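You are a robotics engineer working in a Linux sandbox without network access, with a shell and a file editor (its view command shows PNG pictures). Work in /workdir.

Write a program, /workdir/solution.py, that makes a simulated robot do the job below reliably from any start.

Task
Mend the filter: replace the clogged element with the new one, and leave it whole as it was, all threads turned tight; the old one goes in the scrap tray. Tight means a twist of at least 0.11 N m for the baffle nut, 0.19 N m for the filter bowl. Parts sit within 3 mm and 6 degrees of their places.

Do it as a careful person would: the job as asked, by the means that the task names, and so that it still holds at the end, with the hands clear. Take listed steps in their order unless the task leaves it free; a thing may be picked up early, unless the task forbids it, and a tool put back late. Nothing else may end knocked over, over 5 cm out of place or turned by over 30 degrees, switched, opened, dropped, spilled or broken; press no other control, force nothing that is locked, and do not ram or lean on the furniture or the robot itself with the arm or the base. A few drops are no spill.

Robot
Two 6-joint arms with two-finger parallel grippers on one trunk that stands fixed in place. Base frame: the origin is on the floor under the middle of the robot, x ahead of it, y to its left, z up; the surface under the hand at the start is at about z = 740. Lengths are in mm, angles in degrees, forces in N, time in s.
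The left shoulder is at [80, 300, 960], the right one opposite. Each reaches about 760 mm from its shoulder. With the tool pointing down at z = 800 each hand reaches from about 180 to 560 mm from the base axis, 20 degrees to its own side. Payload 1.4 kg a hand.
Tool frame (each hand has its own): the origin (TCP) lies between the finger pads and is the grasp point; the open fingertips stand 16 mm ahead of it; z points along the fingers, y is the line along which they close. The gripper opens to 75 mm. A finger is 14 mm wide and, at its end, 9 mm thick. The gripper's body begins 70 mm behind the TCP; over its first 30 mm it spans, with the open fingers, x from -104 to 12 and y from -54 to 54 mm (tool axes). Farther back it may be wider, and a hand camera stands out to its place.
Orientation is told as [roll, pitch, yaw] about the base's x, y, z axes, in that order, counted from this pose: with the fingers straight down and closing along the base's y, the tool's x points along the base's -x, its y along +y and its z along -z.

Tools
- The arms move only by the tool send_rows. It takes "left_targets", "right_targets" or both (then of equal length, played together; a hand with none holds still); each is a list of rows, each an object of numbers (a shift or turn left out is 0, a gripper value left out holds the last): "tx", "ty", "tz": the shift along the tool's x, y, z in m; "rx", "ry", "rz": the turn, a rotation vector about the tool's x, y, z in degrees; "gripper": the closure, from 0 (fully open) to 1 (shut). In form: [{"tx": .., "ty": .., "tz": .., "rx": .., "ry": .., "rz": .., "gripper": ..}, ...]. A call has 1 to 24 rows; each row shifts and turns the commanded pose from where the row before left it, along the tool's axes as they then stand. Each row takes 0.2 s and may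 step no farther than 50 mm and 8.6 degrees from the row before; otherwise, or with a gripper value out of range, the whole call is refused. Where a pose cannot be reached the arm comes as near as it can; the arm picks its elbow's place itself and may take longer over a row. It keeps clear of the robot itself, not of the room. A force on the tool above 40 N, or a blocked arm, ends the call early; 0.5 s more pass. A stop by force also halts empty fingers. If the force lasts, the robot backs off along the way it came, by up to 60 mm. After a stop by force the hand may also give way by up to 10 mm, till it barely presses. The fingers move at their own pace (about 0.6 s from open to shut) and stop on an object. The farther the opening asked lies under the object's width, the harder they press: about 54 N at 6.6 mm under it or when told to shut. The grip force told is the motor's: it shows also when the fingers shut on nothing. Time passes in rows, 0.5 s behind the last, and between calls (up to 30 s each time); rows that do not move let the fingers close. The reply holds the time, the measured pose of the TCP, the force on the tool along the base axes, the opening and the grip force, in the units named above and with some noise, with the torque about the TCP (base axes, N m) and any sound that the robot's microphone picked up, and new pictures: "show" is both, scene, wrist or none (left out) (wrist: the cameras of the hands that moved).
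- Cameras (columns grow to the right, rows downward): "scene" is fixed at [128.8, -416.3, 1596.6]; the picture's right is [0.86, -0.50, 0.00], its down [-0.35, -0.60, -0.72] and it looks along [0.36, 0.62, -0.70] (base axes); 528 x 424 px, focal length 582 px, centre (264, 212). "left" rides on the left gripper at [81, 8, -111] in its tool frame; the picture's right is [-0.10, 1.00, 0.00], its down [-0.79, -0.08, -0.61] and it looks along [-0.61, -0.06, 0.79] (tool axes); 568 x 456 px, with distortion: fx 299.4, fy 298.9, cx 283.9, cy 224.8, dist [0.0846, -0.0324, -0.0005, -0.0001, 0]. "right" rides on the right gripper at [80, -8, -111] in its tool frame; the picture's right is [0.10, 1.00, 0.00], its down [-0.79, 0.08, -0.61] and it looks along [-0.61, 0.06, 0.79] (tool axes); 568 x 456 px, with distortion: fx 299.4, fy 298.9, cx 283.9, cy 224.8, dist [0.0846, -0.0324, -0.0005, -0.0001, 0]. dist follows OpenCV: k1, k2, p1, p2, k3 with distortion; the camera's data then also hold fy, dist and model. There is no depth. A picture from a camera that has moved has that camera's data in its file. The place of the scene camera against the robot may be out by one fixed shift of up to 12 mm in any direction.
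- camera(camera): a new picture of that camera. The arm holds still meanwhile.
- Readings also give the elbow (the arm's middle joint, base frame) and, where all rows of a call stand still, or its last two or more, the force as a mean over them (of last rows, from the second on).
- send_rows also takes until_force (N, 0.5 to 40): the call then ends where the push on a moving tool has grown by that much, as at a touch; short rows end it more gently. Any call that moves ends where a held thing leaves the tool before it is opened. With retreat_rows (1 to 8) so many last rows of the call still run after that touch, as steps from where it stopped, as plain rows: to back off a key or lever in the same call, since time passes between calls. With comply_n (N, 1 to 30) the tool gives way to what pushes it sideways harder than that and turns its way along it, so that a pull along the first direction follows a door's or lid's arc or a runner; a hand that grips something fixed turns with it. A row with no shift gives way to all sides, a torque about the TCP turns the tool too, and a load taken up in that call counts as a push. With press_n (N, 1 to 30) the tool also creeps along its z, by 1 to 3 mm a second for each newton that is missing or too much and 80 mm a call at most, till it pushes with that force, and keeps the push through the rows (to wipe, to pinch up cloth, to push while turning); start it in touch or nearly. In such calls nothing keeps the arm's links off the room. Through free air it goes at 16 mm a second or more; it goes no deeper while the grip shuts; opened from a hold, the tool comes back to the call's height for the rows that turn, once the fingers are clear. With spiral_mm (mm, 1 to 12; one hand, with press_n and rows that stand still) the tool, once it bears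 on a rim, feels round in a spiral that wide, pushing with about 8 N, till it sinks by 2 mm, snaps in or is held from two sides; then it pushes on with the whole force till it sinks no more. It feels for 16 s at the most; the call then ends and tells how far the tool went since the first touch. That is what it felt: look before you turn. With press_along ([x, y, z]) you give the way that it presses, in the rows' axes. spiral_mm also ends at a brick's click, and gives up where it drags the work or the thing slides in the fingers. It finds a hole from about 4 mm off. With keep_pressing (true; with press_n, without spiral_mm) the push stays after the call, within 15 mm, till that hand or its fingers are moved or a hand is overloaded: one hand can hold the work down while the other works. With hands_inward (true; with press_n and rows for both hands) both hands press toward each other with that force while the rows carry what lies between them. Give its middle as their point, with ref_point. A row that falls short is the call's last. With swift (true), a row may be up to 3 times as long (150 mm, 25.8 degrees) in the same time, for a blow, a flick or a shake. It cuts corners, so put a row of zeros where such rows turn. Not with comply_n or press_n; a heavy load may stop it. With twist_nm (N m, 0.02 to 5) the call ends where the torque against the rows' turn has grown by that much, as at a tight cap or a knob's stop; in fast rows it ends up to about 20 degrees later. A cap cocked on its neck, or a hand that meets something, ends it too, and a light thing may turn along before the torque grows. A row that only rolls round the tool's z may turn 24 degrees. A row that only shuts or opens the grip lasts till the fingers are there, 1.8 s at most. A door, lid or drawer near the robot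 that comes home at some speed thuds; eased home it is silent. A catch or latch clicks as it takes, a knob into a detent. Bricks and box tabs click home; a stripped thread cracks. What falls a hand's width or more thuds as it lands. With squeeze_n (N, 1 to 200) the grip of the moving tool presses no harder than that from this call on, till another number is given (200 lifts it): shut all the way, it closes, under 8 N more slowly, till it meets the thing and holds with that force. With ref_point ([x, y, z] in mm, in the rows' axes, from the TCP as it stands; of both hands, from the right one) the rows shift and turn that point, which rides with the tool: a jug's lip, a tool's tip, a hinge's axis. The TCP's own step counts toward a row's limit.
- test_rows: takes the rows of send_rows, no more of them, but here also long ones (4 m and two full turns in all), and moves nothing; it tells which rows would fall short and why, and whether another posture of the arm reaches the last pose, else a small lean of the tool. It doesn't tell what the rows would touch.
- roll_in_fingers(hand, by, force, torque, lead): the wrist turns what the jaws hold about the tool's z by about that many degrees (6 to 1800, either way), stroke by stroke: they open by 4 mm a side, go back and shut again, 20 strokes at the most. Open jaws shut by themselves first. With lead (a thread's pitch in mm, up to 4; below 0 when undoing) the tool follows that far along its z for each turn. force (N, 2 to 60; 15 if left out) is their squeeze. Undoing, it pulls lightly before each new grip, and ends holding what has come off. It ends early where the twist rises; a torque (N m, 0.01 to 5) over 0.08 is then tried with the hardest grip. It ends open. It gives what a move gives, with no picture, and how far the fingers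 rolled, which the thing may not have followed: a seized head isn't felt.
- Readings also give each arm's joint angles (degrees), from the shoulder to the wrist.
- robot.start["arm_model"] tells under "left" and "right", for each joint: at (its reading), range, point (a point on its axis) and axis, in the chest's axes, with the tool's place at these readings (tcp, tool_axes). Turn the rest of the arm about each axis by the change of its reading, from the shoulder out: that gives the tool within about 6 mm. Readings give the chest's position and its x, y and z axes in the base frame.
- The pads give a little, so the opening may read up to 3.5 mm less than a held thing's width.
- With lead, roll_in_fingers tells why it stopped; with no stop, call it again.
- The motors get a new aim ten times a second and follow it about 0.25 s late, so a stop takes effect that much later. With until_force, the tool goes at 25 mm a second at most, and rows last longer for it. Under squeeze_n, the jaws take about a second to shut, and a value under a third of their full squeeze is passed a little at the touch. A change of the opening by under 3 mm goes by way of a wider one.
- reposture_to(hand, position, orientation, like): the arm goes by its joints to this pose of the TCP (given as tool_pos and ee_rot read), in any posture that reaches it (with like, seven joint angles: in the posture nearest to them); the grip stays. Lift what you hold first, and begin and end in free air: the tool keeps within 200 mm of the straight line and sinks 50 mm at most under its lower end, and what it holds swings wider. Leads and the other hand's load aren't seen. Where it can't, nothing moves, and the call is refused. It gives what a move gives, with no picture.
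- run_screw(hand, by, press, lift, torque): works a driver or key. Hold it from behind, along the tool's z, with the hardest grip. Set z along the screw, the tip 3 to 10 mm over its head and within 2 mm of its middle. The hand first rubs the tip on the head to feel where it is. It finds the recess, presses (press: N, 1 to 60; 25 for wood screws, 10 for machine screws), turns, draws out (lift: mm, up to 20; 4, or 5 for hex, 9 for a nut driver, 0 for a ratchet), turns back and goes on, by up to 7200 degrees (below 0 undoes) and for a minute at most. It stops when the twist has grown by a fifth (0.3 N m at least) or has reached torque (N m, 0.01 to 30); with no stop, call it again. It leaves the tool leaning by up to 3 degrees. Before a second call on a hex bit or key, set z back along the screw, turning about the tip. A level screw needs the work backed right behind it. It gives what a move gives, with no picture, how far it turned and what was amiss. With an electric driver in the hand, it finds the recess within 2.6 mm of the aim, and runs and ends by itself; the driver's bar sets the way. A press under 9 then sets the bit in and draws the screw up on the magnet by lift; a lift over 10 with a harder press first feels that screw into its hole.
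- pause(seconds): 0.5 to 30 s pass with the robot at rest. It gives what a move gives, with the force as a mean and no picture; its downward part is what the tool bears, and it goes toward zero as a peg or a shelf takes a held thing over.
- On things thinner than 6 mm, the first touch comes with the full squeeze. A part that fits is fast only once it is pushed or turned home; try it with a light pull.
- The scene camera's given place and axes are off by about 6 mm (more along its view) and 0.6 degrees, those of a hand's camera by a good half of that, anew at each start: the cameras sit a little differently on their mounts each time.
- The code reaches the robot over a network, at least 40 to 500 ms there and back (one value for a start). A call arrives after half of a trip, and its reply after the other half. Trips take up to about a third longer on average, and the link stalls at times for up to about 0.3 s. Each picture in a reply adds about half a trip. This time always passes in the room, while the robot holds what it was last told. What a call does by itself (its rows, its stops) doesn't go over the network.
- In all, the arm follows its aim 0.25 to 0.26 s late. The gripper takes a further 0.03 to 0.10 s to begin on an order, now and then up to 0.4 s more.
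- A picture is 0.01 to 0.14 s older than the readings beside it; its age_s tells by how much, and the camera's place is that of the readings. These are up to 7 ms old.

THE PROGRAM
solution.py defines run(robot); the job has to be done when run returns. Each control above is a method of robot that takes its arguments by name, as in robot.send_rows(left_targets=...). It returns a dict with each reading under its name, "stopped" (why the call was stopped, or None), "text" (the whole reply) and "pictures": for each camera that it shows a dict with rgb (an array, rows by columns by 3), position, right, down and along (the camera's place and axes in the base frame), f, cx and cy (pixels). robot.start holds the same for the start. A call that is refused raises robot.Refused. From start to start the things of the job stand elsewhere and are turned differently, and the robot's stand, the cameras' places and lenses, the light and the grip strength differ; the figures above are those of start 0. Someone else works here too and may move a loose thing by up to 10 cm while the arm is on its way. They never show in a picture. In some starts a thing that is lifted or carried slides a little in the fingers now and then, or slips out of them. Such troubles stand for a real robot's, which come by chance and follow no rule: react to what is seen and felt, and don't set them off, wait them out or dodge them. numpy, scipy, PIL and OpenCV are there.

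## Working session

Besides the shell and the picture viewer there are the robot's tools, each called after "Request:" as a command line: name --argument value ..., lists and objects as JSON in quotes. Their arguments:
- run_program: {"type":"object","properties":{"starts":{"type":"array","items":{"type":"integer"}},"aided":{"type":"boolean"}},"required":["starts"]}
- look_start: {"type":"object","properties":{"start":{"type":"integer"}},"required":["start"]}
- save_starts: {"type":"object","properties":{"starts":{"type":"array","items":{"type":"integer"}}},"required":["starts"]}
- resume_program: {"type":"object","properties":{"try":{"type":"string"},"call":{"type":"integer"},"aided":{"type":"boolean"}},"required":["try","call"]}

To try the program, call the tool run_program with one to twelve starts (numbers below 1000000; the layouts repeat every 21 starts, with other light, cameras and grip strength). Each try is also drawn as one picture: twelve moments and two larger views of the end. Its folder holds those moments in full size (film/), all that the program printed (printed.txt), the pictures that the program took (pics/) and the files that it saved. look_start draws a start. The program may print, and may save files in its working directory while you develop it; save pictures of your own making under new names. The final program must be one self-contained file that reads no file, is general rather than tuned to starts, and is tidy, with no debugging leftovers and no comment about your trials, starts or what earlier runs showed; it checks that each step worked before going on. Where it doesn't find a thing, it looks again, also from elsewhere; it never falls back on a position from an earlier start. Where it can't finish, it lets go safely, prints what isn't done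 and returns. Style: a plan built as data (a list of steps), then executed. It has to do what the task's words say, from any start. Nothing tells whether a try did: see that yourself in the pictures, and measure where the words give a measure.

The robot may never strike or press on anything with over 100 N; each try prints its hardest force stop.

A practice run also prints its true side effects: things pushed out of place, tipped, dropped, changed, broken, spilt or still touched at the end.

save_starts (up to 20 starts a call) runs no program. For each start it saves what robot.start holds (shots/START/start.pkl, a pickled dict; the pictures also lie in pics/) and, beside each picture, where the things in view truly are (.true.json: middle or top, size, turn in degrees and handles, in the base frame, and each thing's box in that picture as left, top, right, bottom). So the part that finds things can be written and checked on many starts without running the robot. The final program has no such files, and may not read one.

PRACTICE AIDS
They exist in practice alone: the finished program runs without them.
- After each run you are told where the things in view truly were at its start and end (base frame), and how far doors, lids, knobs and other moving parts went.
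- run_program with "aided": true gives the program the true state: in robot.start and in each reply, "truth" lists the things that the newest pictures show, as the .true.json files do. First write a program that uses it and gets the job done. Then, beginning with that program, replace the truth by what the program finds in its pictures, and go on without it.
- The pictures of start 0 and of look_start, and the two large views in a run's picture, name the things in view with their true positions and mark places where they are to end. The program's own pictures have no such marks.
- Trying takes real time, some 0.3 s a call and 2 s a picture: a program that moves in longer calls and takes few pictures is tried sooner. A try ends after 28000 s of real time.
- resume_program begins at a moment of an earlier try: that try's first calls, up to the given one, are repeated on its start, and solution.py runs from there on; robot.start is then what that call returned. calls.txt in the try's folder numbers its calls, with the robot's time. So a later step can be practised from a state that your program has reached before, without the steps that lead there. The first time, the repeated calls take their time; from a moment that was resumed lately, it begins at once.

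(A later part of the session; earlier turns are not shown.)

```bash
cd /workdir && for s in 130 134 139 133 136 131; do echo "## $s"; awk '/===== .*4_leave_seated/{p=1} p' runs/044_start$s/debug.txt | grep -E " p=\[|Trouble|seated \[" | cut -c1-175; done;  n=$(grep -n "stays on" runs/044_start131/debug.txt | head -1 | cut -d: -f1); sed -n "$((n-22)),$((n+50))p" runs/044_start131/debug.txt | cut -c1-200
```

```text
## 130
  227 t=595.5 l p=[497.28 116.22 822.84] lead=[-0.02  0.1   0.09 -0.19 -0.03  0.13] F=[-2.5, -0.4, 1.9] T=[-0.02, -0.05, 0.06] w=27.5 g=0.0  
  228 t=598.1 l p=[496.97 116.78 829.09] lead=[ 0.02 -1.65 -1.09  1.13 -0.05  0.05] F=[-0.9, 0.8, -1.6] T=[-0.01, -0.01, 0.02] w=23.9 g=12.6  
  229 t=599.8 l p=[496.41 115.67 828.39] lead=[-0.14 -0.1   0.02  0.    0.01 -0.08] F=[-1.6, 0.8, -0.4] T=[0.0, -0.04, -0.03] w=53.5 g=0.1  
  230 t=601.6 l p=[488.75 116.19 840.75] lead=[ 0.27 -1.72  1.25  0.52  0.56  0.53] F=[1.6, 0.0, -1.2] T=[-0.01, -0.02, -0.03] w=53.5 g=0.0  
    seated [-0.48  0.29 63.65]
  232 t=607.1 l p=[233.16 354.8  998.12] lead=[-0.15  0.18 -1.34  0.8  -0.55 -0.49] F=[-0.8, -0.3, -1.0] T=[0.01, 0.0, -0.03] w=53.5 g=0.1  
## 134
  217 t=518.3 l p=[427.66 -67.71 823.27] lead=[ 0.05  0.09  0.04 -0.09 -0.    0.02] F=[0.1, -0.3, 0.5] T=[-0.02, -0.06, -0.01] w=28.0 g=0.2  
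  218 t=520.9 l p=[428.3  -67.23 828.86] lead=[ 0.08 -1.78 -0.95  1.11 -0.02  0.08] F=[-0.1, -1.0, -0.5] T=[-0.04, -0.04, -0.02] w=24.2 g=12.7  
  219 t=522.3 l p=[428.57 -66.46 828.26] lead=[ 0.09 -0.07  0.02 -0.08  0.04 -0.  ] F=[-0.6, -0.4, -0.4] T=[-0.02, -0.04, 0.01] w=54.2 g=0.1  
  220 t=523.9 l p=[421.31 -59.01 837.39] lead=[-0.02 -1.79  0.91  0.24 -0.02 -0.01] F=[0.7, -0.8, -0.6] T=[-0.05, -0.02, 0.01] w=54.2 g=0.0  
    seated [ 0.8   0.29 63.41]
  222 t=529.2 l p=[235.1  355.08 996.9 ] lead=[-0.48  0.05 -0.76  0.55 -0.79 -0.56] F=[-0.8, -0.2, -0.9] T=[0.02, -0.03, 0.02] w=54.2 g=0.1  
## 139
  213 t=569.9 r p=[498.59  17.39 824.11] lead=[-0.02  0.09  0.09 -0.1  -0.27  0.1 ] F=[1.0, 2.0, 1.4] T=[-0.11, -0.01, 0.0] w=27.9 g=0.1  
  214 t=572.3 r p=[497.85  16.85 828.86] lead=[-0.02 -1.79 -0.99  0.9  -0.04  0.03] F=[0.0, 0.0, -1.6] T=[0.04, -0.05, 0.01] w=24.1 g=14.0  
  215 t=573.9 r p=[497.16  17.69 827.99] lead=[-0.11 -0.09 -0.02  0.06  0.01 -0.05] F=[0.5, 0.6, 0.6] T=[-0.04, -0.03, 0.02] w=54.0 g=0.0  
  216 t=575.6 r p=[489.2   14.65 837.55] lead=[ 0.27 -1.45  0.21  1.31  0.51  0.54] F=[1.9, 1.9, -0.5] T=[0.0, 0.0, 0.0] w=54.0 g=0.0  
    seated [-0.3  -0.02 63.75]
  218 t=581.9 r p=[ 233.47 -354.36  997.96] lead=[-0.27 -0.1  -1.19  0.66 -0.47 -0.39] F=[-0.2, 0.3, -1.6] T=[0.02, 0.03, 0.03] w=54.0 g=0.1  
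## 133
  219 t=565.1 r p=[499.71  70.15 827.49] lead=[-0.02  0.27  0.1  -0.48 -0.5   0.21] F=[-0.3, 0.3, 0.4] T=[-0.02, 0.0, 0.0] w=54.2 g=0.0  
  220 t=566.9 r p=[492.53  65.73 837.36] lead=[ 0.36 -1.53  0.53  0.91  0.47  0.66] F=[1.5, 1.2, -0.6] T=[0.0, -0.02, -0.02] w=54.2 g=0.1  
    seated [-1.03 -0.55 63.61]
  222 t=573.0 r p=[ 235.32 -354.66  999.15] lead=[-0.37 -0.18 -0.91  0.86 -0.51 -0.54] F=[0.2, 0.4, -2.0] T=[-0.02, -0.03, -0.03] w=54.2 g=0.0  
## 136
  232 t=618.7 r p=[432.6  -55.21 822.99] lead=[-0.04  0.05  0.05 -0.06 -0.07  0.03] F=[0.1, -0.1, 0.6] T=[-0.15, -0.01, 0.02] w=27.6 g=0.0  
  233 t=621.1 r p=[432.41 -55.54 830.7 ] lead=[ 0.   -1.69 -0.63  0.47 -0.04  0.02] F=[-0.2, 0.1, -0.5] T=[-0.01, -0.01, 0.0] w=23.9 g=13.7  
  234 t=622.7 r p=[432.3  -55.6  829.82] lead=[ 0.01 -0.13  0.01  0.03  0.02 -0.01] F=[-0.1, -0.6, 0.2] T=[0.02, 0.01, 0.01] w=54.3 g=0.1  
  235 t=624.4 r p=[426.22 -58.53 843.52] lead=[ 0.54 -1.33  0.92  0.64  0.75  0.81] F=[0.8, 0.3, 0.4] T=[0.04, 0.01, 0.05] w=54.3 g=0.0  
    seated [-0.86 -0.4  63.89]
  237 t=629.7 r p=[ 234.08 -353.97  999.1 ] lead=[-0.72  0.11 -1.04  0.68 -0.78 -0.69] F=[-0.3, 0.9, -0.5] T=[-0.04, -0.07, -0.03] w=54.3 g=0.1  
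## 131
  226 t=568.2 r p=[505.55  25.51 824.93] lead=[-0.06  0.09  0.04  0.02  0.11 -0.2 ] F=[-1.8, -0.6, 0.6] T=[0.04, 0.0, -0.1] w=27.9 g=0.0  
  227 t=570.8 r p=[504.73  25.86 828.02] lead=[-0.09 -1.66 -1.71  1.89 -0.01 -0.03] F=[0.3, 0.6, -1.7] T=[-0.01, 0.02, 0.03] w=23.9 g=11.8  
  228 t=572.2 r p=[504.4   26.   827.58] lead=[-0.03 -0.11  0.14 -0.16  0.    0.01] F=[-0.9, 0.7, 0.5] T=[-0.01, 0.0, 0.03] w=53.7 g=0.1  
  229 t=573.9 r p=[496.65  24.77 838.78] lead=[ 0.15 -1.87  1.42  0.32  0.52  0.66] F=[2.8, 0.9, -0.4] T=[0.05, -0.04, 0.07] w=53.7 g=0.0  
    seated [-0.86 -0.59 63.83]
  231 t=580.0 r p=[ 234.34 -355.18  998.17] lead=[-0.33 -0.03 -1.16  0.91 -0.82 -0.95] F=[-0.2, 1.4, -0.7] T=[-0.02, 0.0, -0.04] w=53.7 g=0.1  
    rise 2.0
  50 t=141.2 l p=[507.63  22.9  851.84] lead=[ 0.07  1.53  0.22  0.12 -0.05  0.02] F=[1.6, -2.7, 7.2] T=[0.11, 0.39, 0.05] w=46.4 g=26.4  
  51 t=146.7 l p=[507.54  28.44 851.92] lead=[-0.2   1.48 -1.31  0.82 -0.56 -0.38] F=[-3.5, 1.2, 0.2] T=[0.01, -0.03, 0.02] w=74.9 g=0.0  
  52 t=153.0 l p=[506.83  22.37 852.55] lead=[ 0.24  1.77 -1.96  2.36  0.93  2.09] F=[-0.5, 1.1, 0.6] T=[0.39, 0.45, -0.08] w=45.8 g=26.5  
  53 t=154.5 l p=[507.96  23.16 854.38] lead=[ 0.12 -1.52 -1.8   1.93 -0.11 -0.26] F=[1.1, 0.0, -5.5] T=[0.09, -0.01, 0.03] w=45.8 g=26.3  
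    rise 1.8
  54 t=156.0 l p=[506.71  22.93 854.68] lead=[ 0.26 -1.89 -2.81  2.96  0.04 -0.72] F=[-1.6, 4.2, -10.2] T=[-0.1, -0.46, 0.04] w=45.8 g=26.4  
    rise 2.1
  55 t=157.1 l p=[507.59  22.55 853.88] lead=[ 0.27 -0.7   0.07  0.26  0.09  0.27] F=[4.1, -3.4, 2.0] T=[0.29, 0.46, 0.04] w=45.8 g=27.0  
  56 t=162.5 l p=[507.25  27.81 852.65] lead=[-0.37  1.46 -1.22  0.79 -0.88 -0.57] F=[-4.2, 2.2, -1.1] T=[0.03, -0.02, 0.02] w=74.8 g=0.1  
  57 t=163.3 l p=[507.16  27.54 853.59] lead=[-0.04  0.03  0.16 -0.2  -0.01  0.18] F=[-0.6, -0.5, -0.1] T=[-0.01, 0.01, -0.01] w=74.8 g=0.0  
  fit#11 locate x=[-0.23  0.17 -0.23 -0.08  0.06  0.07] share=1.00 n=34 merit=0.97
  59 t=165.0 l p=[506.94  27.84 852.47] lead=[-0.02  1.06 -0.08 -0.72  0.77 -0.  ] F=[-2.0, 0.6, 0.7] T=[-0.03, 0.0, 0.01] w=74.8 g=0.2  
  60 t=166.1 l p=[507.53  28.28 853.57] lead=[-0.1  -1.    0.11 -1.05  0.54  0.01] F=[-2.0, 1.1, -0.3] T=[0.02, 0.04, 0.01] w=74.8 g=0.1  
  61 t=172.3 l p=[506.01  22.88 853.29] lead=[ 0.33  1.77 -1.87  1.9   1.16  1.33] F=[-3.0, 1.9, -0.1] T=[-0.07, 0.0, -0.02] w=46.0 g=27.5  
  62 t=173.8 l p=[506.73  23.49 862.04] lead=[ 0.12 -1.38 -0.43  0.21 -0.   -0.59] F=[0.2, -0.5, -1.3] T=[-0.02, -0.02, 0.05] w=46.0 g=27.6  
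    rise 8.7
  63 t=175.8 l p=[506.07  21.84 868.98] lead=[ 0.28  1.47 -1.5   1.27  1.04  0.28] F=[-2.0, 2.0, -1.1] T=[-0.08, 0.02, -0.03] w=46.0 g=28.5  
  fit#12 near x=[  1.12  -1.75 -15.95  -0.79  -0.96  -0.  ] share=0.98 n=55 merit=0.86
  fit#12 locate x=[-0.82  1.31  0.84  0.64  0.32  0.46] share=1.00 n=45 merit=0.93
    lifted [ 0.37  0.08 64.56] seen True
  TRUTH baffle nut [498.0, 20.0, 842.0] y-90.0 t0 [836.0, 849.0] | filter bowl [498.0, 20.0, 850.0] y-3.0 t0 [804.0, 896.0] | clogged element [498.0, 20.0, 820.0] y-90.0 t0 [804.0, 836.0] |
Trouble at 'unscrew the bowl': the bowl stays on the filter.
  66 t=179.1 l p=[505.86  23.56 870.39] lead=[ 0.08  0.02  0.12 -0.08  0.01  0.  ] F=[-0.1, 0.4, 0.7] T=[-0.15, 0.02, -0.06] w=46.0 g=29.3  
  fit#13 near x=[ 0.04 -0.08 -0.14 -0.06  0.16  0.  ] share=1.00 n=56 merit=0.94
  68 t=180.9 l p=[505.36  23.89 877.95] lead=[-0.   -1.24 -0.94  0.58 -0.02 -0.13] F=[-0.9, 1.0, -1.6] T=[0.0, 0.01, -0.02] w=46.0 g=28.9  
    rise 7.6
===== unscrew the bowl 1_take_off t = 180.9 wall 21:52:54 cpu 15 MB 163
CHECKPOINT 1_take_off_68 call 68
===== unscrew the bowl 1_set_aside t = 180.9 wall 21:52:54 cpu 15 MB 163
CHECKPOINT 1_set_aside call 68
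    every row is in reach
    best_pose left merit -25.0 at [397.28 161.62 805.44] yaw -22 tilt 29
  70 t=185.7 l p=[329.95 185.92 917.28] lead=[-0.6   0.49  0.05 -0.75 -0.84 -0.95] F=[0.7, -1.1, 0.2] T=[0.01, 0.07, 0.03] w=46.0 g=29.1  
  fit#14 near x=[ 0.03  0.01  0.05 -0.   -0.23 -0.  ] share=0.98 n=55 merit=0.93
  72 t=188.2 l p=[362.03 174.67 859.51] lead=[-0.3   0.45  0.67 -1.24 -0.39 -0.48] F=[1.2, -0.1, 0.6] T=[-0.03, 0.05, -0.03] w=46.0 g=28.6  
  fit#15 near x=[-0.04  0.    0.01 -0.    0.05 -0.  ] share=1.00 n=56 merit=0.94
  74 t=190.6 l p=[387.37 164.83 808.31] lead=[ 0.01  0.76 -1.13 -1.37  0.4   0.01] F=[-2.2, 1.0, -0.9] T=[-0.04, 0.02, -0.04] w=46.0 g=29.0  
  75 t=192.5 l p=[388.08 165.21 805.53] lead=[-0.2   2.77 -0.87 -4.14 -0.65  0.03] F=[-7.2, 3.4, 11.4] T=[0.13, 0.12, 0.01] w=46.0 g=29.1  
  76 t=194.0 l p=[388.64 164.84 805.24] lead=[-0.05 -0.13  0.05  0.15 -0.03  0.07] F=[0.2, 0.0, -1.1] T=[-0.01, -0.02, 0.02] w=74.3 g=0.1  
  77 t=196.3 l p=[351.5  180.85 888.11] lead=[ 0.01 -0.51 -1.02  0.7  -0.35 -0.25] F=[-0.4, -0.9, -1.1] T=[0.02, -0.07, 0.0] w=74.3 g=0.0  
  fit#16 near x=[-9.16  6.57 -0.87  0.12  0.3   0.  ] share=0.96 n=54 merit=0.93
===== unscrew the baffle nut 2_take_off t = 196.3 wall 21:53:21 cpu 17 MB 163
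CHECKPOINT 2_take_off call 78
  79 t=200.6 l p=[468.21  50.29 929.32] lead=[ 0.17  0.91 -1.1   0.89  0.1   0.03] F=[-2.1, 1.8, -1.2] T=[-0.02, -0.01, -0.04] w=59.7 g=0.1  
  80 t=201.4 l p=[468.46  50.65 929.82] lead=[ 0.05  0.07 -0.01  0.01 -0.02 -0.02] F=[-0.2, -0.4, -0.5] T=[-0.02, 0.0, -0.02] w=59.7 g=0.2  
  fit#17 locate x=[-1.19 -1.04 -0.35 -0.03 -0.14 -0.4 ] share=0.97 n=77 merit=0.92
  fit#17 near x=[ 0.18  0.14 -0.19 -0.24 -0.28  0.  ] share=0.92 n=44 merit=0.90
  82 t=204.1 l p=[488.36  38.06 882.37] lead=[ 0.1   1.21 -1.22 -0.96  0.06  0.15] F=[-2.6, 2.5, -1.0] T=[0.02, -0.02, -0.02] w=59.7 g=0.0  
  fit#18 locate x=[ 0.47 -0.11  0.05 -0.03 -0.03 -0.16] share=0.94 n=78 merit=0.89
  fit#18 near x=[ 0.33  0.1  -0.27 -0.32 -0.28 -0.  ] share=0.94 n=45 merit=0.90
  84 t=206.6 l p=[502.88  28.57 852.02] lead=[ 0.15  1.18 -1.25 -0.87  0.28  0.33] F=[-2.2, 2.0, 0.0] T=[-0.02, 0.02, 0.0] w=59.7 g=0.0  
  fit#19 locate x=[ 1.13  2.14 -0.18  0.01  0.05  0.19] share=0.94 n=80 merit=0.85
  86 t=210.3 l p=[507.65  28.04 854.78] lead=[-0.29  1.14 -0.7   0.39 -0.73 -0.45] F=[-4.1, 1.2, -1.0] T=[0.02, -0.04, 0.0] w=59.7 g=0.1  
  87 t=211.2 l p=[507.61  27.56 855.44] lead=[-0.06  0.01  0.13 -0.09 -0.04 -0.03] F=[0.2, 0.0, 0.8] T=[0.01, -0.02, 0.0] w=59.7 g=0.0  
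  fit#20 locate x=[-0.51 -2.6  -0.99  0.2  -0.22  0.04] share=0.98 n=51 merit=0.88
  89 t=213.0 l p=[505.77  28.18 854.29] lead=[-0.01 -1.24  0.12 -0.01  0.84  0.01] F=[1.3, -1.0, -0.3] T=[0.01, 0.0, 0.0] w=59.7 g=0.0  
  90 t=214.1 l p=[506.46  29.55 853.96] lead=[-0.   -1.28 -0.13 -0.96  0.71  0.02] F=[0.1, -0.1, 0.3] T=[-0.01, 0.02, -0.03] w=59.7 g=0.0  
  91 t=220.5 l p=[503.65  21.74 853.  ] lead=[ 0.15  1.66 -2.12  1.99  1.45  1.87] F=[-1.4, -0.3, -0.3] T=[0.2, 0.25, -0.03] w=30.4 g=21.3  
  92 t=225.9 l p=[507.2   27.39 856.1 ] lead=[-0.37  1.48 -1.14  0.72 -0.74 -0.56] F=[-3.3, 1.2, -1.2] T=[0.01, -0.07, 0.03] w=60.2 g=0.1  
  93 t=232.6 l p=[505.92  22.87 856.29] lead=[ 0.2   1.82 -1.9   1.95  0.82  1.72] F=[-1.6, 2.0, -0.7] T=[0.26, 0.12, -0.03] w=30.5 g=20.7  
  94 t=238.0 l p=[507.59  28.44 856.35] lead=[-0.29  1.4  -0.97  0.57 -0.89 -0.75] F=[-3.4, 0.7, 0.1] T=[0.0, -0.05, 0.05] w=60.2 g=0.0  
  95 t=244.6 l p=[505.29  22.7  856.56] lead=[ 0.15  2.01 -2.27  2.21  0.84  1.86] F=[-2.3, 1.2, 0.8] T=[0.2, 0.14, -0.02] w=31.0 g=22.2  
  96 t=250.1 l p=[507.03  28.38 857.31] lead=[-0.35  1.64 -1.28  0.69 -0.96 -0.78] F=[-3.3, 2.0, 0.1] T=[0.0, 0.0, 0.02] w=59.9 g=0.1  
  97 t=256.7 l p=[505.38  22.53 856.76] lead=[ 0.16  1.97 -2.22  2.11  0.86  1.29] F=[-2.3, 2.1, -1.1] T=[0.0, -0.06, -0.06] w=30.7 g=20.9  
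  98 t=262.1 l p=[507.12  28.08 856.31] lead=[-0.31  1.96 -2.25  1.64 -0.74 -0.66] F=[-4.5, 0.5, -0.3] T=[0.0, -0.03, 0.04] w=60.4 g=0.1  
  99 t=263.0 l p=[506.64  27.26 856.69] lead=[-0.11 -0.    0.09 -0.11  0.01  0.1 ] F=[0.6, 0.4, -0.1] T=[-0.01, 0.01, -0.05] w=60.4 g=0.1  
  fit#21 locate x=[-0.01 -0.39 -0.17  0.    0.    0.11] share=0.96 n=48 merit=0.89
  101 t=264.6 l p=[507.12  27.73 856.84] lead=[-0.06 -1.03 -0.01 -0.74  0.63 -0.  ] F=[0.3, 0.3, 0.5] T=[-0.02, 0.0, 0.0] w=60.4 g=0.0  
  102 t=265.7 l p=[508.98  27.49 856.31] lead=[-0.02 -0.07  0.03 -0.53  0.67 -0.01] F=[0.8, 0.3, 0.2] T=[-0.02, 0.01, 0.01] w=60.4 g=0.1  
  103 t=272.6 l p=[504.38  21.7  856.  ] lead=[ 0.13  1.27 -1.04  0.92  1.14  0.9 ] F=[-2.3, 1.2, -0.5] T=[0.16, 0.08, -0.04] w=30.6 g=22.7  
  104 t=278.0 l p=[508.65  27.6  856.5 ] lead=[-0.35  1.02 -0.48  0.54 -0.96 -0.78] F=[-3.1, 1.3, -0.7] T=[0.03, 0.0, -0.01] w=60.8 g=0.0  
  105 t=284.4 l p=[505.51  22.3  856.71] lead=[ 0.12  1.75 -2.    2.08  0.81  1.73] F=[-1.4, 1.2, -0.6] T=[0.22, 0.1, -0.02] w=31.0 g=21.2  
```

```bash
cd /workdir; ls; ls dev parts; wc -l parts/*.py solution.py; cat dev/final.py
```

```text
__pycache__
dev
parts
pics
runs
shots
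solution.py
start0
dev:
ba.py
bias.py
bowl.py
bundle.py
common.py
cov.py
cov2.py
cov3.py
cp.py
crop.py
deep.py
drop.py
e1.py
e10.py
e11.py
e12.py
e13.py
e14.py
e15.py
e2.py
e3.py
e4.py
e5.py
e6.py
e7.py
e8.py
e9.py
ed.py
eng.py
fil.py
final.py
final_036.py
final_040.py
fing.py
fr.py
fr2.py
ft.py
kb.py
kb2.py
kb3.py
kin.py
lay.py
lean.py
lg.sh
lib.py
ly.py
m.py
m0.png
m1.png
mk.sh
mkdrop.sh
mont.py
o1.py
o2.py
o3.py
o4.py
o5.py
o6.py
o7.py
o8.py
o9.py
parts_028
parts_029
parts_031
parts_036
parts_037
parts_040
parts_old
pp.py
reg.py
res.sh
setup.py
sh.py
slides.py
steps.py
summ.py
sv.py
t.py
t2.py
tl.py
tone.py
tone2.py
tq.py
tr.py
tri.py
whole.py
xlib.py
y.png
z.png
z1.png

parts:
dbg.py
p1_vision.py
p2_arm.py
p3_models.py
p4_bench.py
p5_job.py
p6_plan.py
   124 parts/dbg.py
   344 parts/p1_vision.py
   352 parts/p2_arm.py
   155 parts/p3_models.py
   194 parts/p4_bench.py
   597 parts/p5_job.py
    49 parts/p6_plan.py
  1848 solution.py
  3663 total
"""Builds the clean solution.py from parts/ (practice hooks taken out)."""
import glob, re, ast, builtins
text = "".join(open(f).read() for f in sorted(glob.glob("/workdir/parts/p[1-6]*.py")))
lines = [l for l in text.split("\n") if not re.match(r"\s*(note(_\w+)?\(.*\)|self\.debug = .*)$", l)]
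text = "\n".join(lines)
assert "note" not in text.replace("Notes", "") and "debug" not in text and "truth" not in text
tree = ast.parse(text)
open("/workdir/solution.py", "w").write(text)
names = {n.id for n in ast.walk(tree) if isinstance(n, ast.Name) and isinstance(n.ctx, ast.Load)}
attrs = {n.attr for n in ast.walk(tree) if isinstance(n, ast.Attribute) and isinstance(n.ctx, ast.Load)}
defs = {n.name for n in ast.walk(tree) if isinstance(n, (ast.FunctionDef, ast.ClassDef))}
stores = {n.id for n in ast.walk(tree) if isinstance(n, ast.Name) and isinstance(n.ctx, ast.Store)}
stores |= {n.attr for n in ast.walk(tree) if isinstance(n, ast.Attribute) and isinstance(n.ctx, ast.Store)}
imports = {a.asname or a.name for n in ast.walk(tree) if isinstance(n, (ast.Import, ast.ImportFrom)) for a in n.names}
args = {n.arg for n in ast.walk(tree) if isinstance(n, ast.arg)} | {n.name for n in ast.walk(tree) if isinstance(n, ast.ExceptHandler)}
print("unused:", sorted((defs | stores | imports) - names - attrs - {"run", "__init__", "_"}))
print("undefined:", sorted(names - defs - stores - imports - args - set(dir(builtins))))
print("long lines:", [i + 1 for i, l in enumerate(lines) if len(l) > 120], "total", len(lines))
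```

```bash
cd /workdir; cat parts/p6_plan.py
```

```text
# ------------------------------------------------------------------ the plan

@dataclass(frozen=True)
class Step:
    name: str
    actions: tuple
    parts: tuple = ()


PUT_ON = (Job.take_off_misfit, Job.fetch, Job.put_on)
SCREW_ON = PUT_ON + (Job.run_down, Job.tighten, Job.leave_seated)
PLAN = [
    Step("survey the bench", (Job.get_ready, Job.find_filter, Job.map_bench, Job.choose_worker)),
    Step("unscrew the bowl", (Job.take_off, Job.set_aside), (BOWL,)),
    Step("unscrew the baffle nut", (Job.take_off, Job.set_aside), (NUT,)),
    Step("scrap the clogged element", (Job.take_off, Job.fetch, Job.scrap), (CLOGGED,)),
    Step("fit the new element", PUT_ON + (Job.leave_seated,), (ELEMENT,)),
    Step("screw the baffle nut on", SCREW_ON, (NUT,)),
    Step("screw the bowl on", SCREW_ON, (BOWL,)),
    Step("take the hands away", (Job.finish,)),
]
TRIES = 6


def carry_out(job, step):
    """Does a step, with further tries after a trouble; tells whether it is done."""
    for attempt in range(TRIES):
        try:
            for action in (Job.recover, Job.trace) if attempt else ():
                action(job)
            for action in step.actions:
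                note_action(job, step, action)
                action(job, *step.parts)
            return True
        except (Trouble, job.robot.Refused) as trouble:
            print(f"Trouble at '{step.name}': {trouble}.")
    return False


def run(robot):
    job = Job(robot)
    for number, step in enumerate(PLAN):
        if not carry_out(job, step):
            carry_out(job, Step("let go safely", (Job.recover, Job.finish)))
            print("Not done: " + "; ".join(left.name for left in PLAN[number:]) + ".")
            return
    print("The filter is mended.")
```

```bash
cd /workdir; cat parts/p5_job.py | sed -n 1,330p
```

```text
# ------------------------------------------------------------------ the job

SWING = 65.0  # half of a turning stroke
TRAVEL = 180.0  # height over the table at which the tool clears everything but the leaflet
CARRY = 145.0  # the same for the foot of a held part
LOOK = 120.0  # height from which the hand looks at a place before it goes down
SURVEY = [(450, 100), (450, -70), (450, 270), (450, -240), (330, 0), (560, 150), (560, -150), (330, 180), (330, -180)]


def raised(pose, lift):
    """The pose drawn straight up; a backward lean, which strains the wrist, eases on the way."""
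    return shifted(pose, lift * UP) @ frame(rotation=turn([0, np.clip(tilt_of(pose), -0.2 * lift, 0), 0]))


def hover(pose, lift):
    """The pose drawn up and back along the fingers, so that the camera still sees its place."""
    slope = np.tan(np.radians(np.clip(tilt_of(pose), 0, 38)))
    return shifted(raised(pose, lift), -lift * slope * level(yaw_of(pose)))


def orbit(pose, centre, by, rise=0.0):
    """Poses that turn the tool about the upright through centre."""
    count = int(abs(by) / 7.3) + 1
    return [frame(centre + share * rise * UP, turn(share * by * UP)) @ frame(-centre) @ pose
            for share in np.arange(1, count + 1) / count]


class Job:
    """The actions of the plan. Each one skips what is done already, so that a step can be tried again."""

    def __init__(self, robot):
        self.robot = robot
        self.arms = [Arm(robot, side) for side in ("left", "right")]
        self.bench = Bench()
        self.worker = None  # the arm that turns the threads
        self.active = None  # the arm that is over the bench
        self.lost = None  # a part whose place is unknown
        self.misfit = None  # a part that is on the filter, but not as it should be
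        self.tried = []  # the grasps that have been tried since a part was last picked up

    @property
    def axis(self):
        return self.bench.filter[:3, 3]

    def holder(self, part):
        return next((arm for arm in self.arms if arm.load is part), None)

    # ---- moving about

    def rest(self, arm):
        self.travel(arm, tool_at([235, arm.outward * 355, TABLE + 260], 0, 15))
        self.active = None

    def make_room(self, arm):
        """Gives the bench to one arm at a time."""
        if self.active not in (None, arm):
            self.rest(self.active)
        self.active = arm

    def travel(self, arm, goal, **options):
        """Goes up, across and down to the goal, turning the hand the way that the wrist can."""
        self.make_room(arm)
        start = arm.pose
        height = TABLE + max([TRAVEL] + [CARRY + start[2, 3] - solid[:, 2].min() for solid in arm.load_solids()])
        lift, drop = max(height - start[2, 3], 0), max(height - goal[2, 3], 0)
        ends = raised(start, lift) if arm.load else hover(start, lift), hover(goal, drop)
        point = np.mean([end[:3, 3] for end in ends], 0)
        swing = np.mean([wrapped(yaw_of(end) - arm.radial(end[:3, 3])) for end in ends])
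        middle = tool_at(point, arm.radial(point) + swing, np.mean([tilt_of(end) for end in ends]))
        arm.move(ends[0], middle, ends[1], goal, speed=30, **options)

    def best_pose(self, part, options, width):
        """Of (cost, arm, pose), the arm and pose that leave the most room round the hand and can be reached."""
        heights = self.bench.heights(part)
        rated = []
        for cost, arm, pose in options:
            poses = [hover(pose, lift) for lift in (LOOK, 45, 0)]
            room = self.bench.clearance(heights, poses, width)
            if room > 2:
                rated.append((cost - min(room, 25), arm, poses))
        for merit, arm, poses in sorted(rated, key=lambda option: option[0]):
            path = [hover(poses[-1], TRAVEL - part.hold)] + poses + [shifted(poses[-1], 30 * UP)]
            if arm.reaches(path):
                self.make_room(arm)
                if arm.keeps_clear(path + [shifted(pose, [-8, -20 * arm.outward, 0]) for pose in path]):
                    note_text(f"best_pose {arm.side} merit {merit:.1f} at {poses[-1][:3, 3]} yaw {yaw_of(poses[-1]):.0f} tilt {tilt_of(poses[-1]):.0f}")
                    return arm, poses[-1]
        return None

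    # ---- looking

    def locate(self, arm, reach=14, firm=False):
        """Takes a picture and corrects the arm's readings by where it shows the filter."""
        shot, place = arm.look(firm), self.bench.filter
        cover = [apply(inv(place), solid) for solid in arm.load_solids()]
        outline = capped_outline if BOWL in self.bench.fitted else lambda eye: filter_outline(eye, cover)
        for wide in (reach, 44):
            if arm.locate(shot, outline, place, wide):
                return shot
        raise Trouble("the filter isn't where it was")

    def peer(self, point):
        """A picture of the table round the point from high above, or None where no arm gets there."""
        for arm in sorted(self.arms, key=lambda arm: apart(arm.pivots[0], point) - 120 * (arm is self.active)):
            yaw = arm.radial(point)
            pose = tool_at(np.r_[point[:2], TABLE + 250] - 100 * level(yaw), yaw, 15)
            if pose[0, 3] > 250 and arm.reaches([pose]):
                self.travel(arm, pose)
                shot = arm.look()
                if arm.mount_share < 0.9 and arm.width > 70:
                    arm.find_fingers(shot)
                if self.bench.filter is not None:
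                    arm.locate(shot, whole_outline if BOWL in self.bench.fitted else filter_outline,
                               self.bench.filter, 36)
                    shot.hide([apply(self.bench.filter, drum(32, 0, 160))])
                    self.bench.add(shot)
                    self.bench.update(shot)
                return shot
        return None

    def hunt(self, name, spot_it, hint=None):
        """Looks round the bench, nearest to the hint first, till spot_it finds the thing in a picture."""
        points = [np.array([x, y, TABLE]) for x, y in SURVEY]
        if hint is not None:
            points = [hint] + sorted(points, key=lambda point: apart(point, hint))
        for point in points:
            shot = self.peer(point)
            found = None if shot is None else spot_it(shot)
            if found is not None:
                return found
        raise Trouble(f"the {name} can't be found")

    def find(self, part):
        """Looks for a loose part, enters it in the map and tells its pose."""
        bench = self.bench
        pose = self.hunt(part.name, lambda shot: bench.spot_part(shot, part, fallen=True), bench.spots.get(part))
        bench.spots[part] = part.spot_under(pose)
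        note_text(f"found {part.name} at {bench.spots[part]} axis {pose[:3, 2]}")
        if part is CLOGGED and bench.in_tray(bench.spots[part]):
            bench.scrapped.append(part)
        return pose

    def on_filter(self, shot, part, height):
        """The part's pose in the filter's frame, if the picture shows it there near that height."""
        front = turn(heading(self.axis - shot.pose[:3, 3]) * UP)
        fit = fit_near(shot, part.outline, frame(self.axis + height * UP, front), [1.5, 1.5, 4, 1.5, 1.5, 0.01])
        return frame(-self.axis) @ fit.pose if fit.share > (0.7 if part.thread else 0.45) else None

    # ---- the survey

    def get_ready(self):
        for arm in self.arms:
            arm.sync()
            arm.move(shifted(arm.pose, [-30, 0, 70]))
            self.rest(arm)
            arm.find_fingers(arm.look())

    def find_filter(self):
        if self.bench.filter is None:
            self.bench.filter = self.hunt("filter", spot_filter)

    def map_bench(self):
        """Maps the table round the filter, and finds the tray and the new element."""
        bench = self.bench
        for offset in ((-40, 150, 0), (-70, 0, 0), (-40, -150, 0)):
            shot = self.peer(apply(bench.filter, offset))
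            if shot is not None:
                tray, element = bench.spot_tray(shot), bench.spot_part(shot, ELEMENT)
                bench.tray = bench.tray if tray is None else tray
                if element is not None:
                    bench.spots[ELEMENT] = element[:3, 3]
        if bench.tray is None:
            bench.tray = self.hunt("scrap tray", bench.spot_tray)
        if ELEMENT not in bench.spots:
            self.find(ELEMENT)

    def choose_worker(self):
        """Of the arms that can turn the threads, the one nearer to the tray does the work."""
        able = [arm for arm in self.arms if self.can_fit(arm, BOWL, TILT) and self.can_fit(arm, NUT, TILT)]
        if not able:
            raise Trouble("no arm reaches round the filter")
        self.worker = min(able, key=lambda arm: apart(arm.pivots[0], self.bench.tray[:3, 3]))

    def can_fit(self, arm, part, tilt):
        """Whether the arm can bring the part down onto the filter, and swing it round if it has a thread."""
        radial = arm.radial(self.axis)
        down = [part.grasp(self.axis + z * UP, radial, tilt) for z in (130, part.seat)]
        return arm.reaches(down) and (not part.thread or all(
            arm.reaches(orbit(down[-1], self.axis, sense * (SWING + 3))) for sense in (-1, 1)))

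    # ---- taking and setting down

    def confirm_grip(self, arm, part):
        if not part.width - 5 < arm.width < 2 * part.radius + 5:
            self.lost = part
            raise Trouble(f"the fingers missed the {part.name}")

    def close_on(self, arm, part, pose):
        arm.jaws(0, part.squeeze)
        self.confirm_grip(arm, part)
        arm.take_up(part, pose)

    def standing_grasps(self, part, spot):
        """Ways to grip a standing part; the dear ones only serve to bring it to a better place."""
        options = []
        cheap, dear = {TILT: 0, 20: 7, 38: 12}, (48, 0, -12, -25)
        for arm, tilt in product(self.arms, (*cheap, *dear)):
            if tilt in dear or self.can_fit(arm, part, tilt) and (not part.thread or self.can_fit(arm, part, TILT)):
                options += [(cheap.get(tilt, 60) + 0.05 * abs(swing) + 6 * (arm is not self.worker), arm,
                             part.grasp(spot, arm.radial(spot) + swing, tilt)) for swing in range(-90, 91, 15)]
        return options

    def lying_grasps(self, part, pose):
        """Ways to grip a lying part; the cheap ones leave the wrist room to raise its top."""
        options = []
        for arm, side, tilt, share in product(self.arms, (1, -1), range(-35, 46, 10), (0.4, 0.5, 0.65)):
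            point, yaw = apply(pose, share * part.height * UP), heading(side * pose[:3, 2])
            strain = min(abs(tilt + 90 * top - EASY_TILT) for top in ((1, -1) if part.reversible else (side,)))
            options.append((3 * strain + 0.1 * abs(wrapped(yaw - arm.radial(point))) + 25 * (share != 0.5), arm,
                            tool_at(point, yaw, tilt) @ frame(-7 * UP)))
        return options

    def choose_grasp(self, part, pose):
        """The arm, its pose and its opening; in a tight place the fingers open less and pass closer to things.

        A grasp like one that has failed comes last.
        """
        options = self.standing_grasps(part, pose[:3, 3]) if is_upright(pose) else self.lying_grasps(part, pose)
        options = [(cost + 300 * sum(norm(gap(grasp, failed)) < 25 for failed in self.tried), arm, grasp)
                   for cost, arm, grasp in options]
        for opening, closer in ((part.opening, 0), (part.width + 16, 0), (part.width + 14, 6)):
            choice = self.best_pose(part, options, opening - 2 * closer)
            if choice:
                return *choice, opening
        raise Trouble(f"no hand can get at the {part.name}")

    def pick_up(self, part, pose):
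        """Lifts a part from the table, correcting the way down by what the camera sees."""
        arm, grasp, opening = self.choose_grasp(part, pose)
        self.travel(arm, hover(grasp, LOOK), jaws=opening)
        arm.sync()
        for lift in (part.height - part.hold + 30, 0, None):
            fit = resting(arm.look(), part, pose)
            if fit is not None:
                grasp, pose = fit.pose @ inv(pose) @ grasp, fit.pose
            elif lift is not None:
                raise Trouble(f"the {part.name} has been moved")
            if lift is None:
                arm.trim(np.zeros(3), grasp[:3, 3] + UP, within=1.2, tries=3)
            else:
                arm.move(shifted(hover(grasp, lift), 4 * UP), speed=12 if lift else 7)
        self.tried.append(grasp)
        self.close_on(arm, part, pose)
        self.tried.clear()
        del self.bench.spots[part]
        arm.move(shifted(arm.pose, 25 * UP), speed=10)
        arm.look()

    def fetch(self, part):
        """Gets a loose part well into a hand; one that lies or has shifted is stood up and taken anew.

        What crowds it is put elsewhere first.
        """
        bench = self.bench
        for _ in range(6):
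            arm = self.holder(part)
            if part in bench.fitted + bench.scrapped or (arm and arm.grips_well):
                return
            self.empty_hands()
            pose = self.find(part)
            if part not in bench.scrapped:
                other = bench.crowder(part)
                self.pick_up(other or part, self.find(other) if other else pose)
        raise Trouble(f"the {part.name} doesn't stay in the fingers")

    def lower_onto(self, arm, spot, yaw, lean, surface):
        """Stands the held part on the spot, if that is still free, and draws back."""
        part = arm.load
        self.travel(arm, hover(arm.holding_at(spot, yaw, lean), LOOK))
        for lift in (60, 8):
            shot = arm.look()
            shot.hide(arm.load_solids())
            if lift > 50 and arm.grip_seen and not shows_only(shot, surface, disc(spot, part.radius + 8)):
                return False
            arm.move(hover(arm.holding_at(spot, yaw, lean), lift), speed=15)
        arm.move(arm.holding_at(spot - 4 * UP, yaw, lean), speed=4)
        arm.let_go(part)
        arm.move(hover(arm.pose, 80), speed=15)
        return True

    def set_down(self, arm, spots, surface):
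        """Stands the held part on the first of the spots that will do, and sees that it stays there.

        Where the wrist can't raise it far enough, it is laid down crosswise, for a better grasp.
        """
        part, tries = arm.load, 3
        for (lean, cost), spot in product(((0, 0.05), (12, 0.05), (22, 0.05), (90, -0.5)), spots):
            radial = arm.radial(spot)
            choice = self.best_pose(part, [(cost * abs(swing), arm, arm.holding_at(spot, radial + swing, lean))
                                           for swing in range(-90, 91, 15)], part.opening)
            if choice and self.lower_onto(arm, spot, yaw_of(choice[1]), lean, surface):
                fit = resting(arm.look(), part, frame(spot))
                self.bench.spots[part] = spot if fit is None else fit.pose[:3, 3]
                if fit is None:
                    raise Trouble(f"the {part.name} doesn't stand where it was put")
                return True
            tries -= choice is not None
            if not tries:
                break
        return False

    def set_aside(self, part):
        arm = self.holder(part)
        if arm and not self.set_down(arm, self.bench.free_spots(part, arm.pivots[0]), "table"):
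            raise Trouble(f"there is no room for the {part.name}")

    def empty_hands(self):
        for arm in self.arms:
            if arm.load:
                self.set_aside(arm.load)

    def scrap(self, part):
        bench, arm = self.bench, self.holder(part)
        if part in bench.scrapped:
            return
        spots = [apply(bench.tray, (x, y, z)) for z in (4, 25) for x in (0, -25, 25) for y in (0, -12, 12)]
        if not self.set_down(arm, spots, "tray"):
            bench.tray = self.hunt("scrap tray", bench.spot_tray, bench.tray[:3, 3])
```

```bash
cd /workdir; cat parts/p5_job.py | sed -n 330,600p
```

```text
            bench.tray = self.hunt("scrap tray", bench.spot_tray, bench.tray[:3, 3])
            raise Trouble("the tray wasn't where the hand could get at it")
        bench.scrapped.append(part)

    # ---- taking parts off the filter

    def grasp_on_filter(self, arm, part, height, swing=0.0):
        return part.grasp(self.axis + height * UP, arm.radial(self.axis) + swing)

    def reach_for(self, part):
        """Brings the open fingers round a part on the filter, and tells at what height it sits."""
        arm = self.worker
        height = part.seat
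        self.travel(arm, hover(self.grasp_on_filter(arm, part, height), 75), jaws=part.opening)
        arm.sync()
        for lift in (30, 0):
            pose = self.on_filter(self.locate(arm, 30), part, height)
            if part.thread and pose is not None:
                height = np.clip(pose[2, 3], part.seat, part.thread.entry)
            arm.move(hover(self.grasp_on_filter(arm, part, height), lift), speed=12)
        self.locate(arm)
        return height

    def regrip(self, part, height, swing):
        """Opens the fingers and swings them round the part; returns the pose for the next grip."""
        arm = self.worker
        grasp = self.grasp_on_filter(arm, part, height, swing)
        arm.load = None
        arm.move(grasp, jaws=part.opening if arm.width < part.opening - 5 else None)
        return grasp

    def recentre(self, grasp):
        """Between strokes: corrects the readings if enough of the filter shows, and centres the open fingers."""
        self.worker.sync()
        with suppress(Trouble):
            self.locate(self.worker)
        self.worker.trim(np.zeros(3), grasp[:3, 3], within=1.2, tries=2)

    def is_free(self, arm):
        """Pulls lightly at the gripped part, and more where in doubt; one that is off its thread comes along."""
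        before = arm.pose
        for lift, fast, free in ((8, -np.inf, 5.5), (16, 4, 7.5), (24, 8, 8)):
            arm.follow([shifted(before, (lift - 4) * UP), shifted(before, lift * UP)])
            rise = arm.pose[2, 3] - before[2, 3]
            note_text(f"rise {rise:.1f}")
            if rise > free:
                return True
            if rise < fast:
                break
        arm.follow([before], wait=1)
        return False

    def unscrew(self, part, height):
        arm, thread = self.worker, part.thread
        rise = thread.pitch * 2 * SWING / 360
        for stroke in range(int(1.6 * (thread.entry - part.seat) / rise)):
            grasp = self.regrip(part, height, -SWING)
            if stroke % 4 == 0:
                self.recentre(grasp)
            arm.follow(orbit(grasp, self.axis, 2 * SWING, rise), wait=1, jaws=0, squeeze=part.squeeze)
            self.confirm_grip(arm, part)
            height = min(height + rise, thread.entry)
            if height > thread.entry - 1.5:
                arm.take_up(part, frame(self.axis + height * UP))
                if self.is_free(arm):
                    return
        raise Trouble(f"the {part.name} doesn't come off")

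    def lift_off(self, arm):
        """Draws a part that is free up the filter's axis, and swings the hand back once it is seen to follow."""
        part = arm.load
        self.bench.mark(part, fitted=False)
        if arm.grips_well and apart(arm.foot, self.axis) < 10:
            clear = max(arm.foot[2] - TABLE, part.seat + 23)
            for pose in (arm.holding_at(self.axis + clear * UP, yaw_of(arm.pose)),
                         arm.holding_at(self.axis + 128 * UP, arm.radial(self.axis))):
                arm.move(pose, speed=8)
                with suppress(Trouble):
                    self.locate(arm)
                note_text(f"lifted {arm.foot - self.axis} seen {arm.grip_seen}")
                note_truth(self.robot)
                if arm.foot[2] < TABLE + part.seat + 10:
                    raise Trouble(f"the {part.name} stays on the filter")

    def take_off(self, part):
        """Frees a part from the filter and lifts it clear."""
        arm = self.worker
        if part not in self.bench.fitted:
            return
        height = self.reach_for(part)
        if part.thread:
            self.unscrew(part, height)
        else:
            arm.trim(np.zeros(3), self.grasp_on_filter(arm, part, height)[:3, 3], within=1.0)
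            self.close_on(arm, part, frame(self.axis + height * UP))
        self.lift_off(arm)

    # ---- putting parts on the filter

    def take_off_misfit(self, part):
        if self.misfit is part:
            self.take_off(part)
            self.misfit = None

    def foot_of(self, arm, reach=14, firm=True):
        """Looks at the held part and the filter; tells where the part's foot is from the filter's origin."""
        self.locate(arm, reach, firm)
        note_text(f"foot {arm.foot - self.axis} lean {np.degrees((arm.pose @ arm.grip)[:2, 2])} tilt {tilt_of(inv(arm.grip)):.1f}")
        note_truth(self.robot)
        if not arm.grips_well:
            raise Trouble(f"the {arm.load.name} has shifted in the fingers")
        return arm.foot - self.axis

    def centre_at(self, arm, height, yaw, within):
        """Lowers the held part to just over that height and brings it onto the filter's axis."""
        arm.move(arm.holding_at(self.axis + (height + 2) * UP, yaw), speed=5)
        for _ in range(3):
            foot = self.foot_of(arm)
            if norm(foot[:2]) < within:
                return
            if norm(foot[:2]) > 12:
                raise Trouble(f"the {arm.load.name} has caught on the filter")
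            arm.trim(arm.grip[:3, 3], self.axis + min(foot[2], height + 2) * UP, tries=1)

    def feel_in(self, arm, yaw):
        """Sinks the held part, and slides it across the axis under a light push till it has dropped in.

        The picture tells least along the line of sight, so the slides keep near that line. A threaded
        part that stays centred passes in the end even if it looks too high, since a turn will tell.
        """
        part = arm.load
        rest = part.thread.entry if part.thread else part.seat
        arm.sink(self.foot_of(arm)[2] - rest + 1.5)
        for overshoot in (3, 4, 5, 6, None):
            foot = self.foot_of(arm)
            off = foot * [1, 1, 0]
            slack = part.slack if overshoot else np.inf if part.thread else part.slack + 0.7
            if norm(off) < 2.5 and foot[2] < rest + slack:
                return True
            if norm(off) > 5 or overshoot is None:
                return False
            way = off + 0.7 * np.sign(off @ level(yaw)) * level(yaw)
            middle = self.axis + max(rest, foot[2] - 2) * UP
            arm.follow([arm.holding_at(middle - way / norm(way) * beyond, yaw)
                        for beyond in np.linspace(0, overshoot, 4)], push=1.0)

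    def start_thread(self, arm, yaw):
        """Turns the seated part under a light push; tells whether its thread has taken."""
        start = arm.holding_at(self.axis + arm.load.thread.entry * UP, yaw)
        arm.follow(orbit(start, self.axis, arm.radial(self.axis) - SWING - yaw), push=2.0)
        return not self.is_free(arm)

    def put_on(self, part):
        """Lowers the held part onto the filter till it rests there, centred, or its thread has taken."""
        arm = self.holder(part)
        if arm is None:
            return
        if part.thread:
            self.worker = arm
        radial = arm.radial(self.axis)
        yaw = radial + (10 if part.thread else np.clip(wrapped(heading(self.bench.filter[:3, 0]) - radial), -25, 25))
        self.travel(arm, hover(arm.holding_at(self.axis + 70 * UP, yaw), 80))
        arm.sync()
        self.foot_of(arm, 30, firm=False)
        arm.move(arm.holding_at(self.axis + 132 * UP, yaw), speed=12, wait=0)
        for stages in [part.stages] + [part.stages[-1:]] * 3:
            for height in stages:
                self.centre_at(arm, height, yaw, 1.4 if height == stages[-1] else 2.5)
            if self.feel_in(arm, yaw) and (not part.thread or self.start_thread(arm, yaw)):
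                self.bench.mark(part, fitted=True)
                return
            above = self.axis + (stages[-1] + 6) * UP
            arm.move(*[arm.holding_at(above, to) for to in (yaw_of(arm.pose), yaw)], speed=5)
        raise Trouble(f"the {part.name} doesn't go into its place")

    def run_down(self, part):
        """Turns the part down, with a grip so light that it slips before the thread could strip."""
        arm, thread = self.worker, part.thread
        drop = thread.pitch * 2 * SWING / 360
        height = thread.entry - drop / 2 if arm.load else self.reach_for(part)
        for stroke in range(int((height - part.seat) / drop - 0.6)):
            grasp = self.regrip(part, height, SWING)
            if stroke % 4 == 0:
                self.recentre(grasp)
            arm.follow(orbit(grasp, self.axis, -2 * SWING, -drop), jaws=0, squeeze=10)
            self.confirm_grip(arm, part)
            height -= drop
            if arm.twist > 0.15:
                return

    def tighten(self, part):
        """Turns on in short steps till the thread resists with the full torque."""
        arm = self.worker
        for _ in range(7):
            grasp = self.regrip(part, part.seat + 0.5, SWING)
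            self.recentre(grasp)
            arm.jaws(0, part.squeeze)
            self.confirm_grip(arm, part)
            left = 2 * SWING
            while left > 0:
                step = min(18 if arm.twist < 0.1 else 8 if arm.twist < 0.2 else 4, left)
                poses = orbit(grasp, self.axis, -step)
                arm.follow(poses, wait=3)
                grasp, left = poses[-1], left - step
                if arm.twist > part.thread.torque:
                    return
        self.misfit = part
        raise Trouble(f"the {part.name} doesn't get tight")

    def leave_seated(self, part):
        """Lets go of a part on the filter and sees that it sits in its place."""
        arm = self.active
        arm.let_go(part)
        if part.thread:
            self.regrip(part, part.seat + 1, 0)
        arm.move(hover(arm.pose, 14), speed=8)
        pose = self.on_filter(self.locate(arm), part, part.seat)
        note_text(f"seated {None if pose is None else pose[:3, 3]}")
        note_truth(self.robot)
        if pose is None or norm(pose[:2, 3]) > 2.5 or abs(pose[2, 3] - part.seat) > 2:
            self.misfit = part
            raise Trouble(f"the {part.name} doesn't sit in its place")

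    # ---- after a trouble

    def recover(self):
        """Frees the hand at work, keeping hold of what is loose and letting go of what is fast."""
        arm = self.active
        if arm is None:
            return
        arm.read(self.robot.pause(seconds=1))
        arm.sync()
        part = arm.load
        if part and arm.width < part.width - 7:
            self.lost, arm.load = part, None
            self.bench.spots[part] = np.r_[arm.pose[:2, 3], TABLE]
        elif part:
            arm.look()
            if apart(arm.foot, self.axis) < 10 and arm.foot[2] < TABLE + 122:
                if self.is_free(arm):
                    self.lift_off(arm)
                else:
                    self.bench.mark(part, fitted=True)
                    arm.load = None
        if arm.load is None:
            arm.jaws(min(max(arm.width + 25, 55), 75))
            if apart(arm.pose[:3, 3], self.axis) < 25:
                arm.move(tool_at(arm.pose[:3, 3], arm.radial(self.axis), TILT))

    def trace(self):
        """Finds where a part went that is not in the fingers: back onto the filter, or onto the table."""
        part, bench, arm = self.lost, self.bench, self.worker
        if part is None:
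            return
        self.travel(arm, hover(self.grasp_on_filter(arm, part, part.seat), 75), jaws=75)
        bench.mark(part, fitted=self.on_filter(self.locate(arm, 30), part, part.seat + 3) is not None)
        if part in bench.fitted:
            self.misfit = part
            bench.spots.pop(part, None)
        else:
            self.find(part)
        self.lost = None

    def finish(self):
        """Stands down what a hand still holds, and takes the hand away."""
        self.empty_hands()
        if self.active:
            self.rest(self.active)
```

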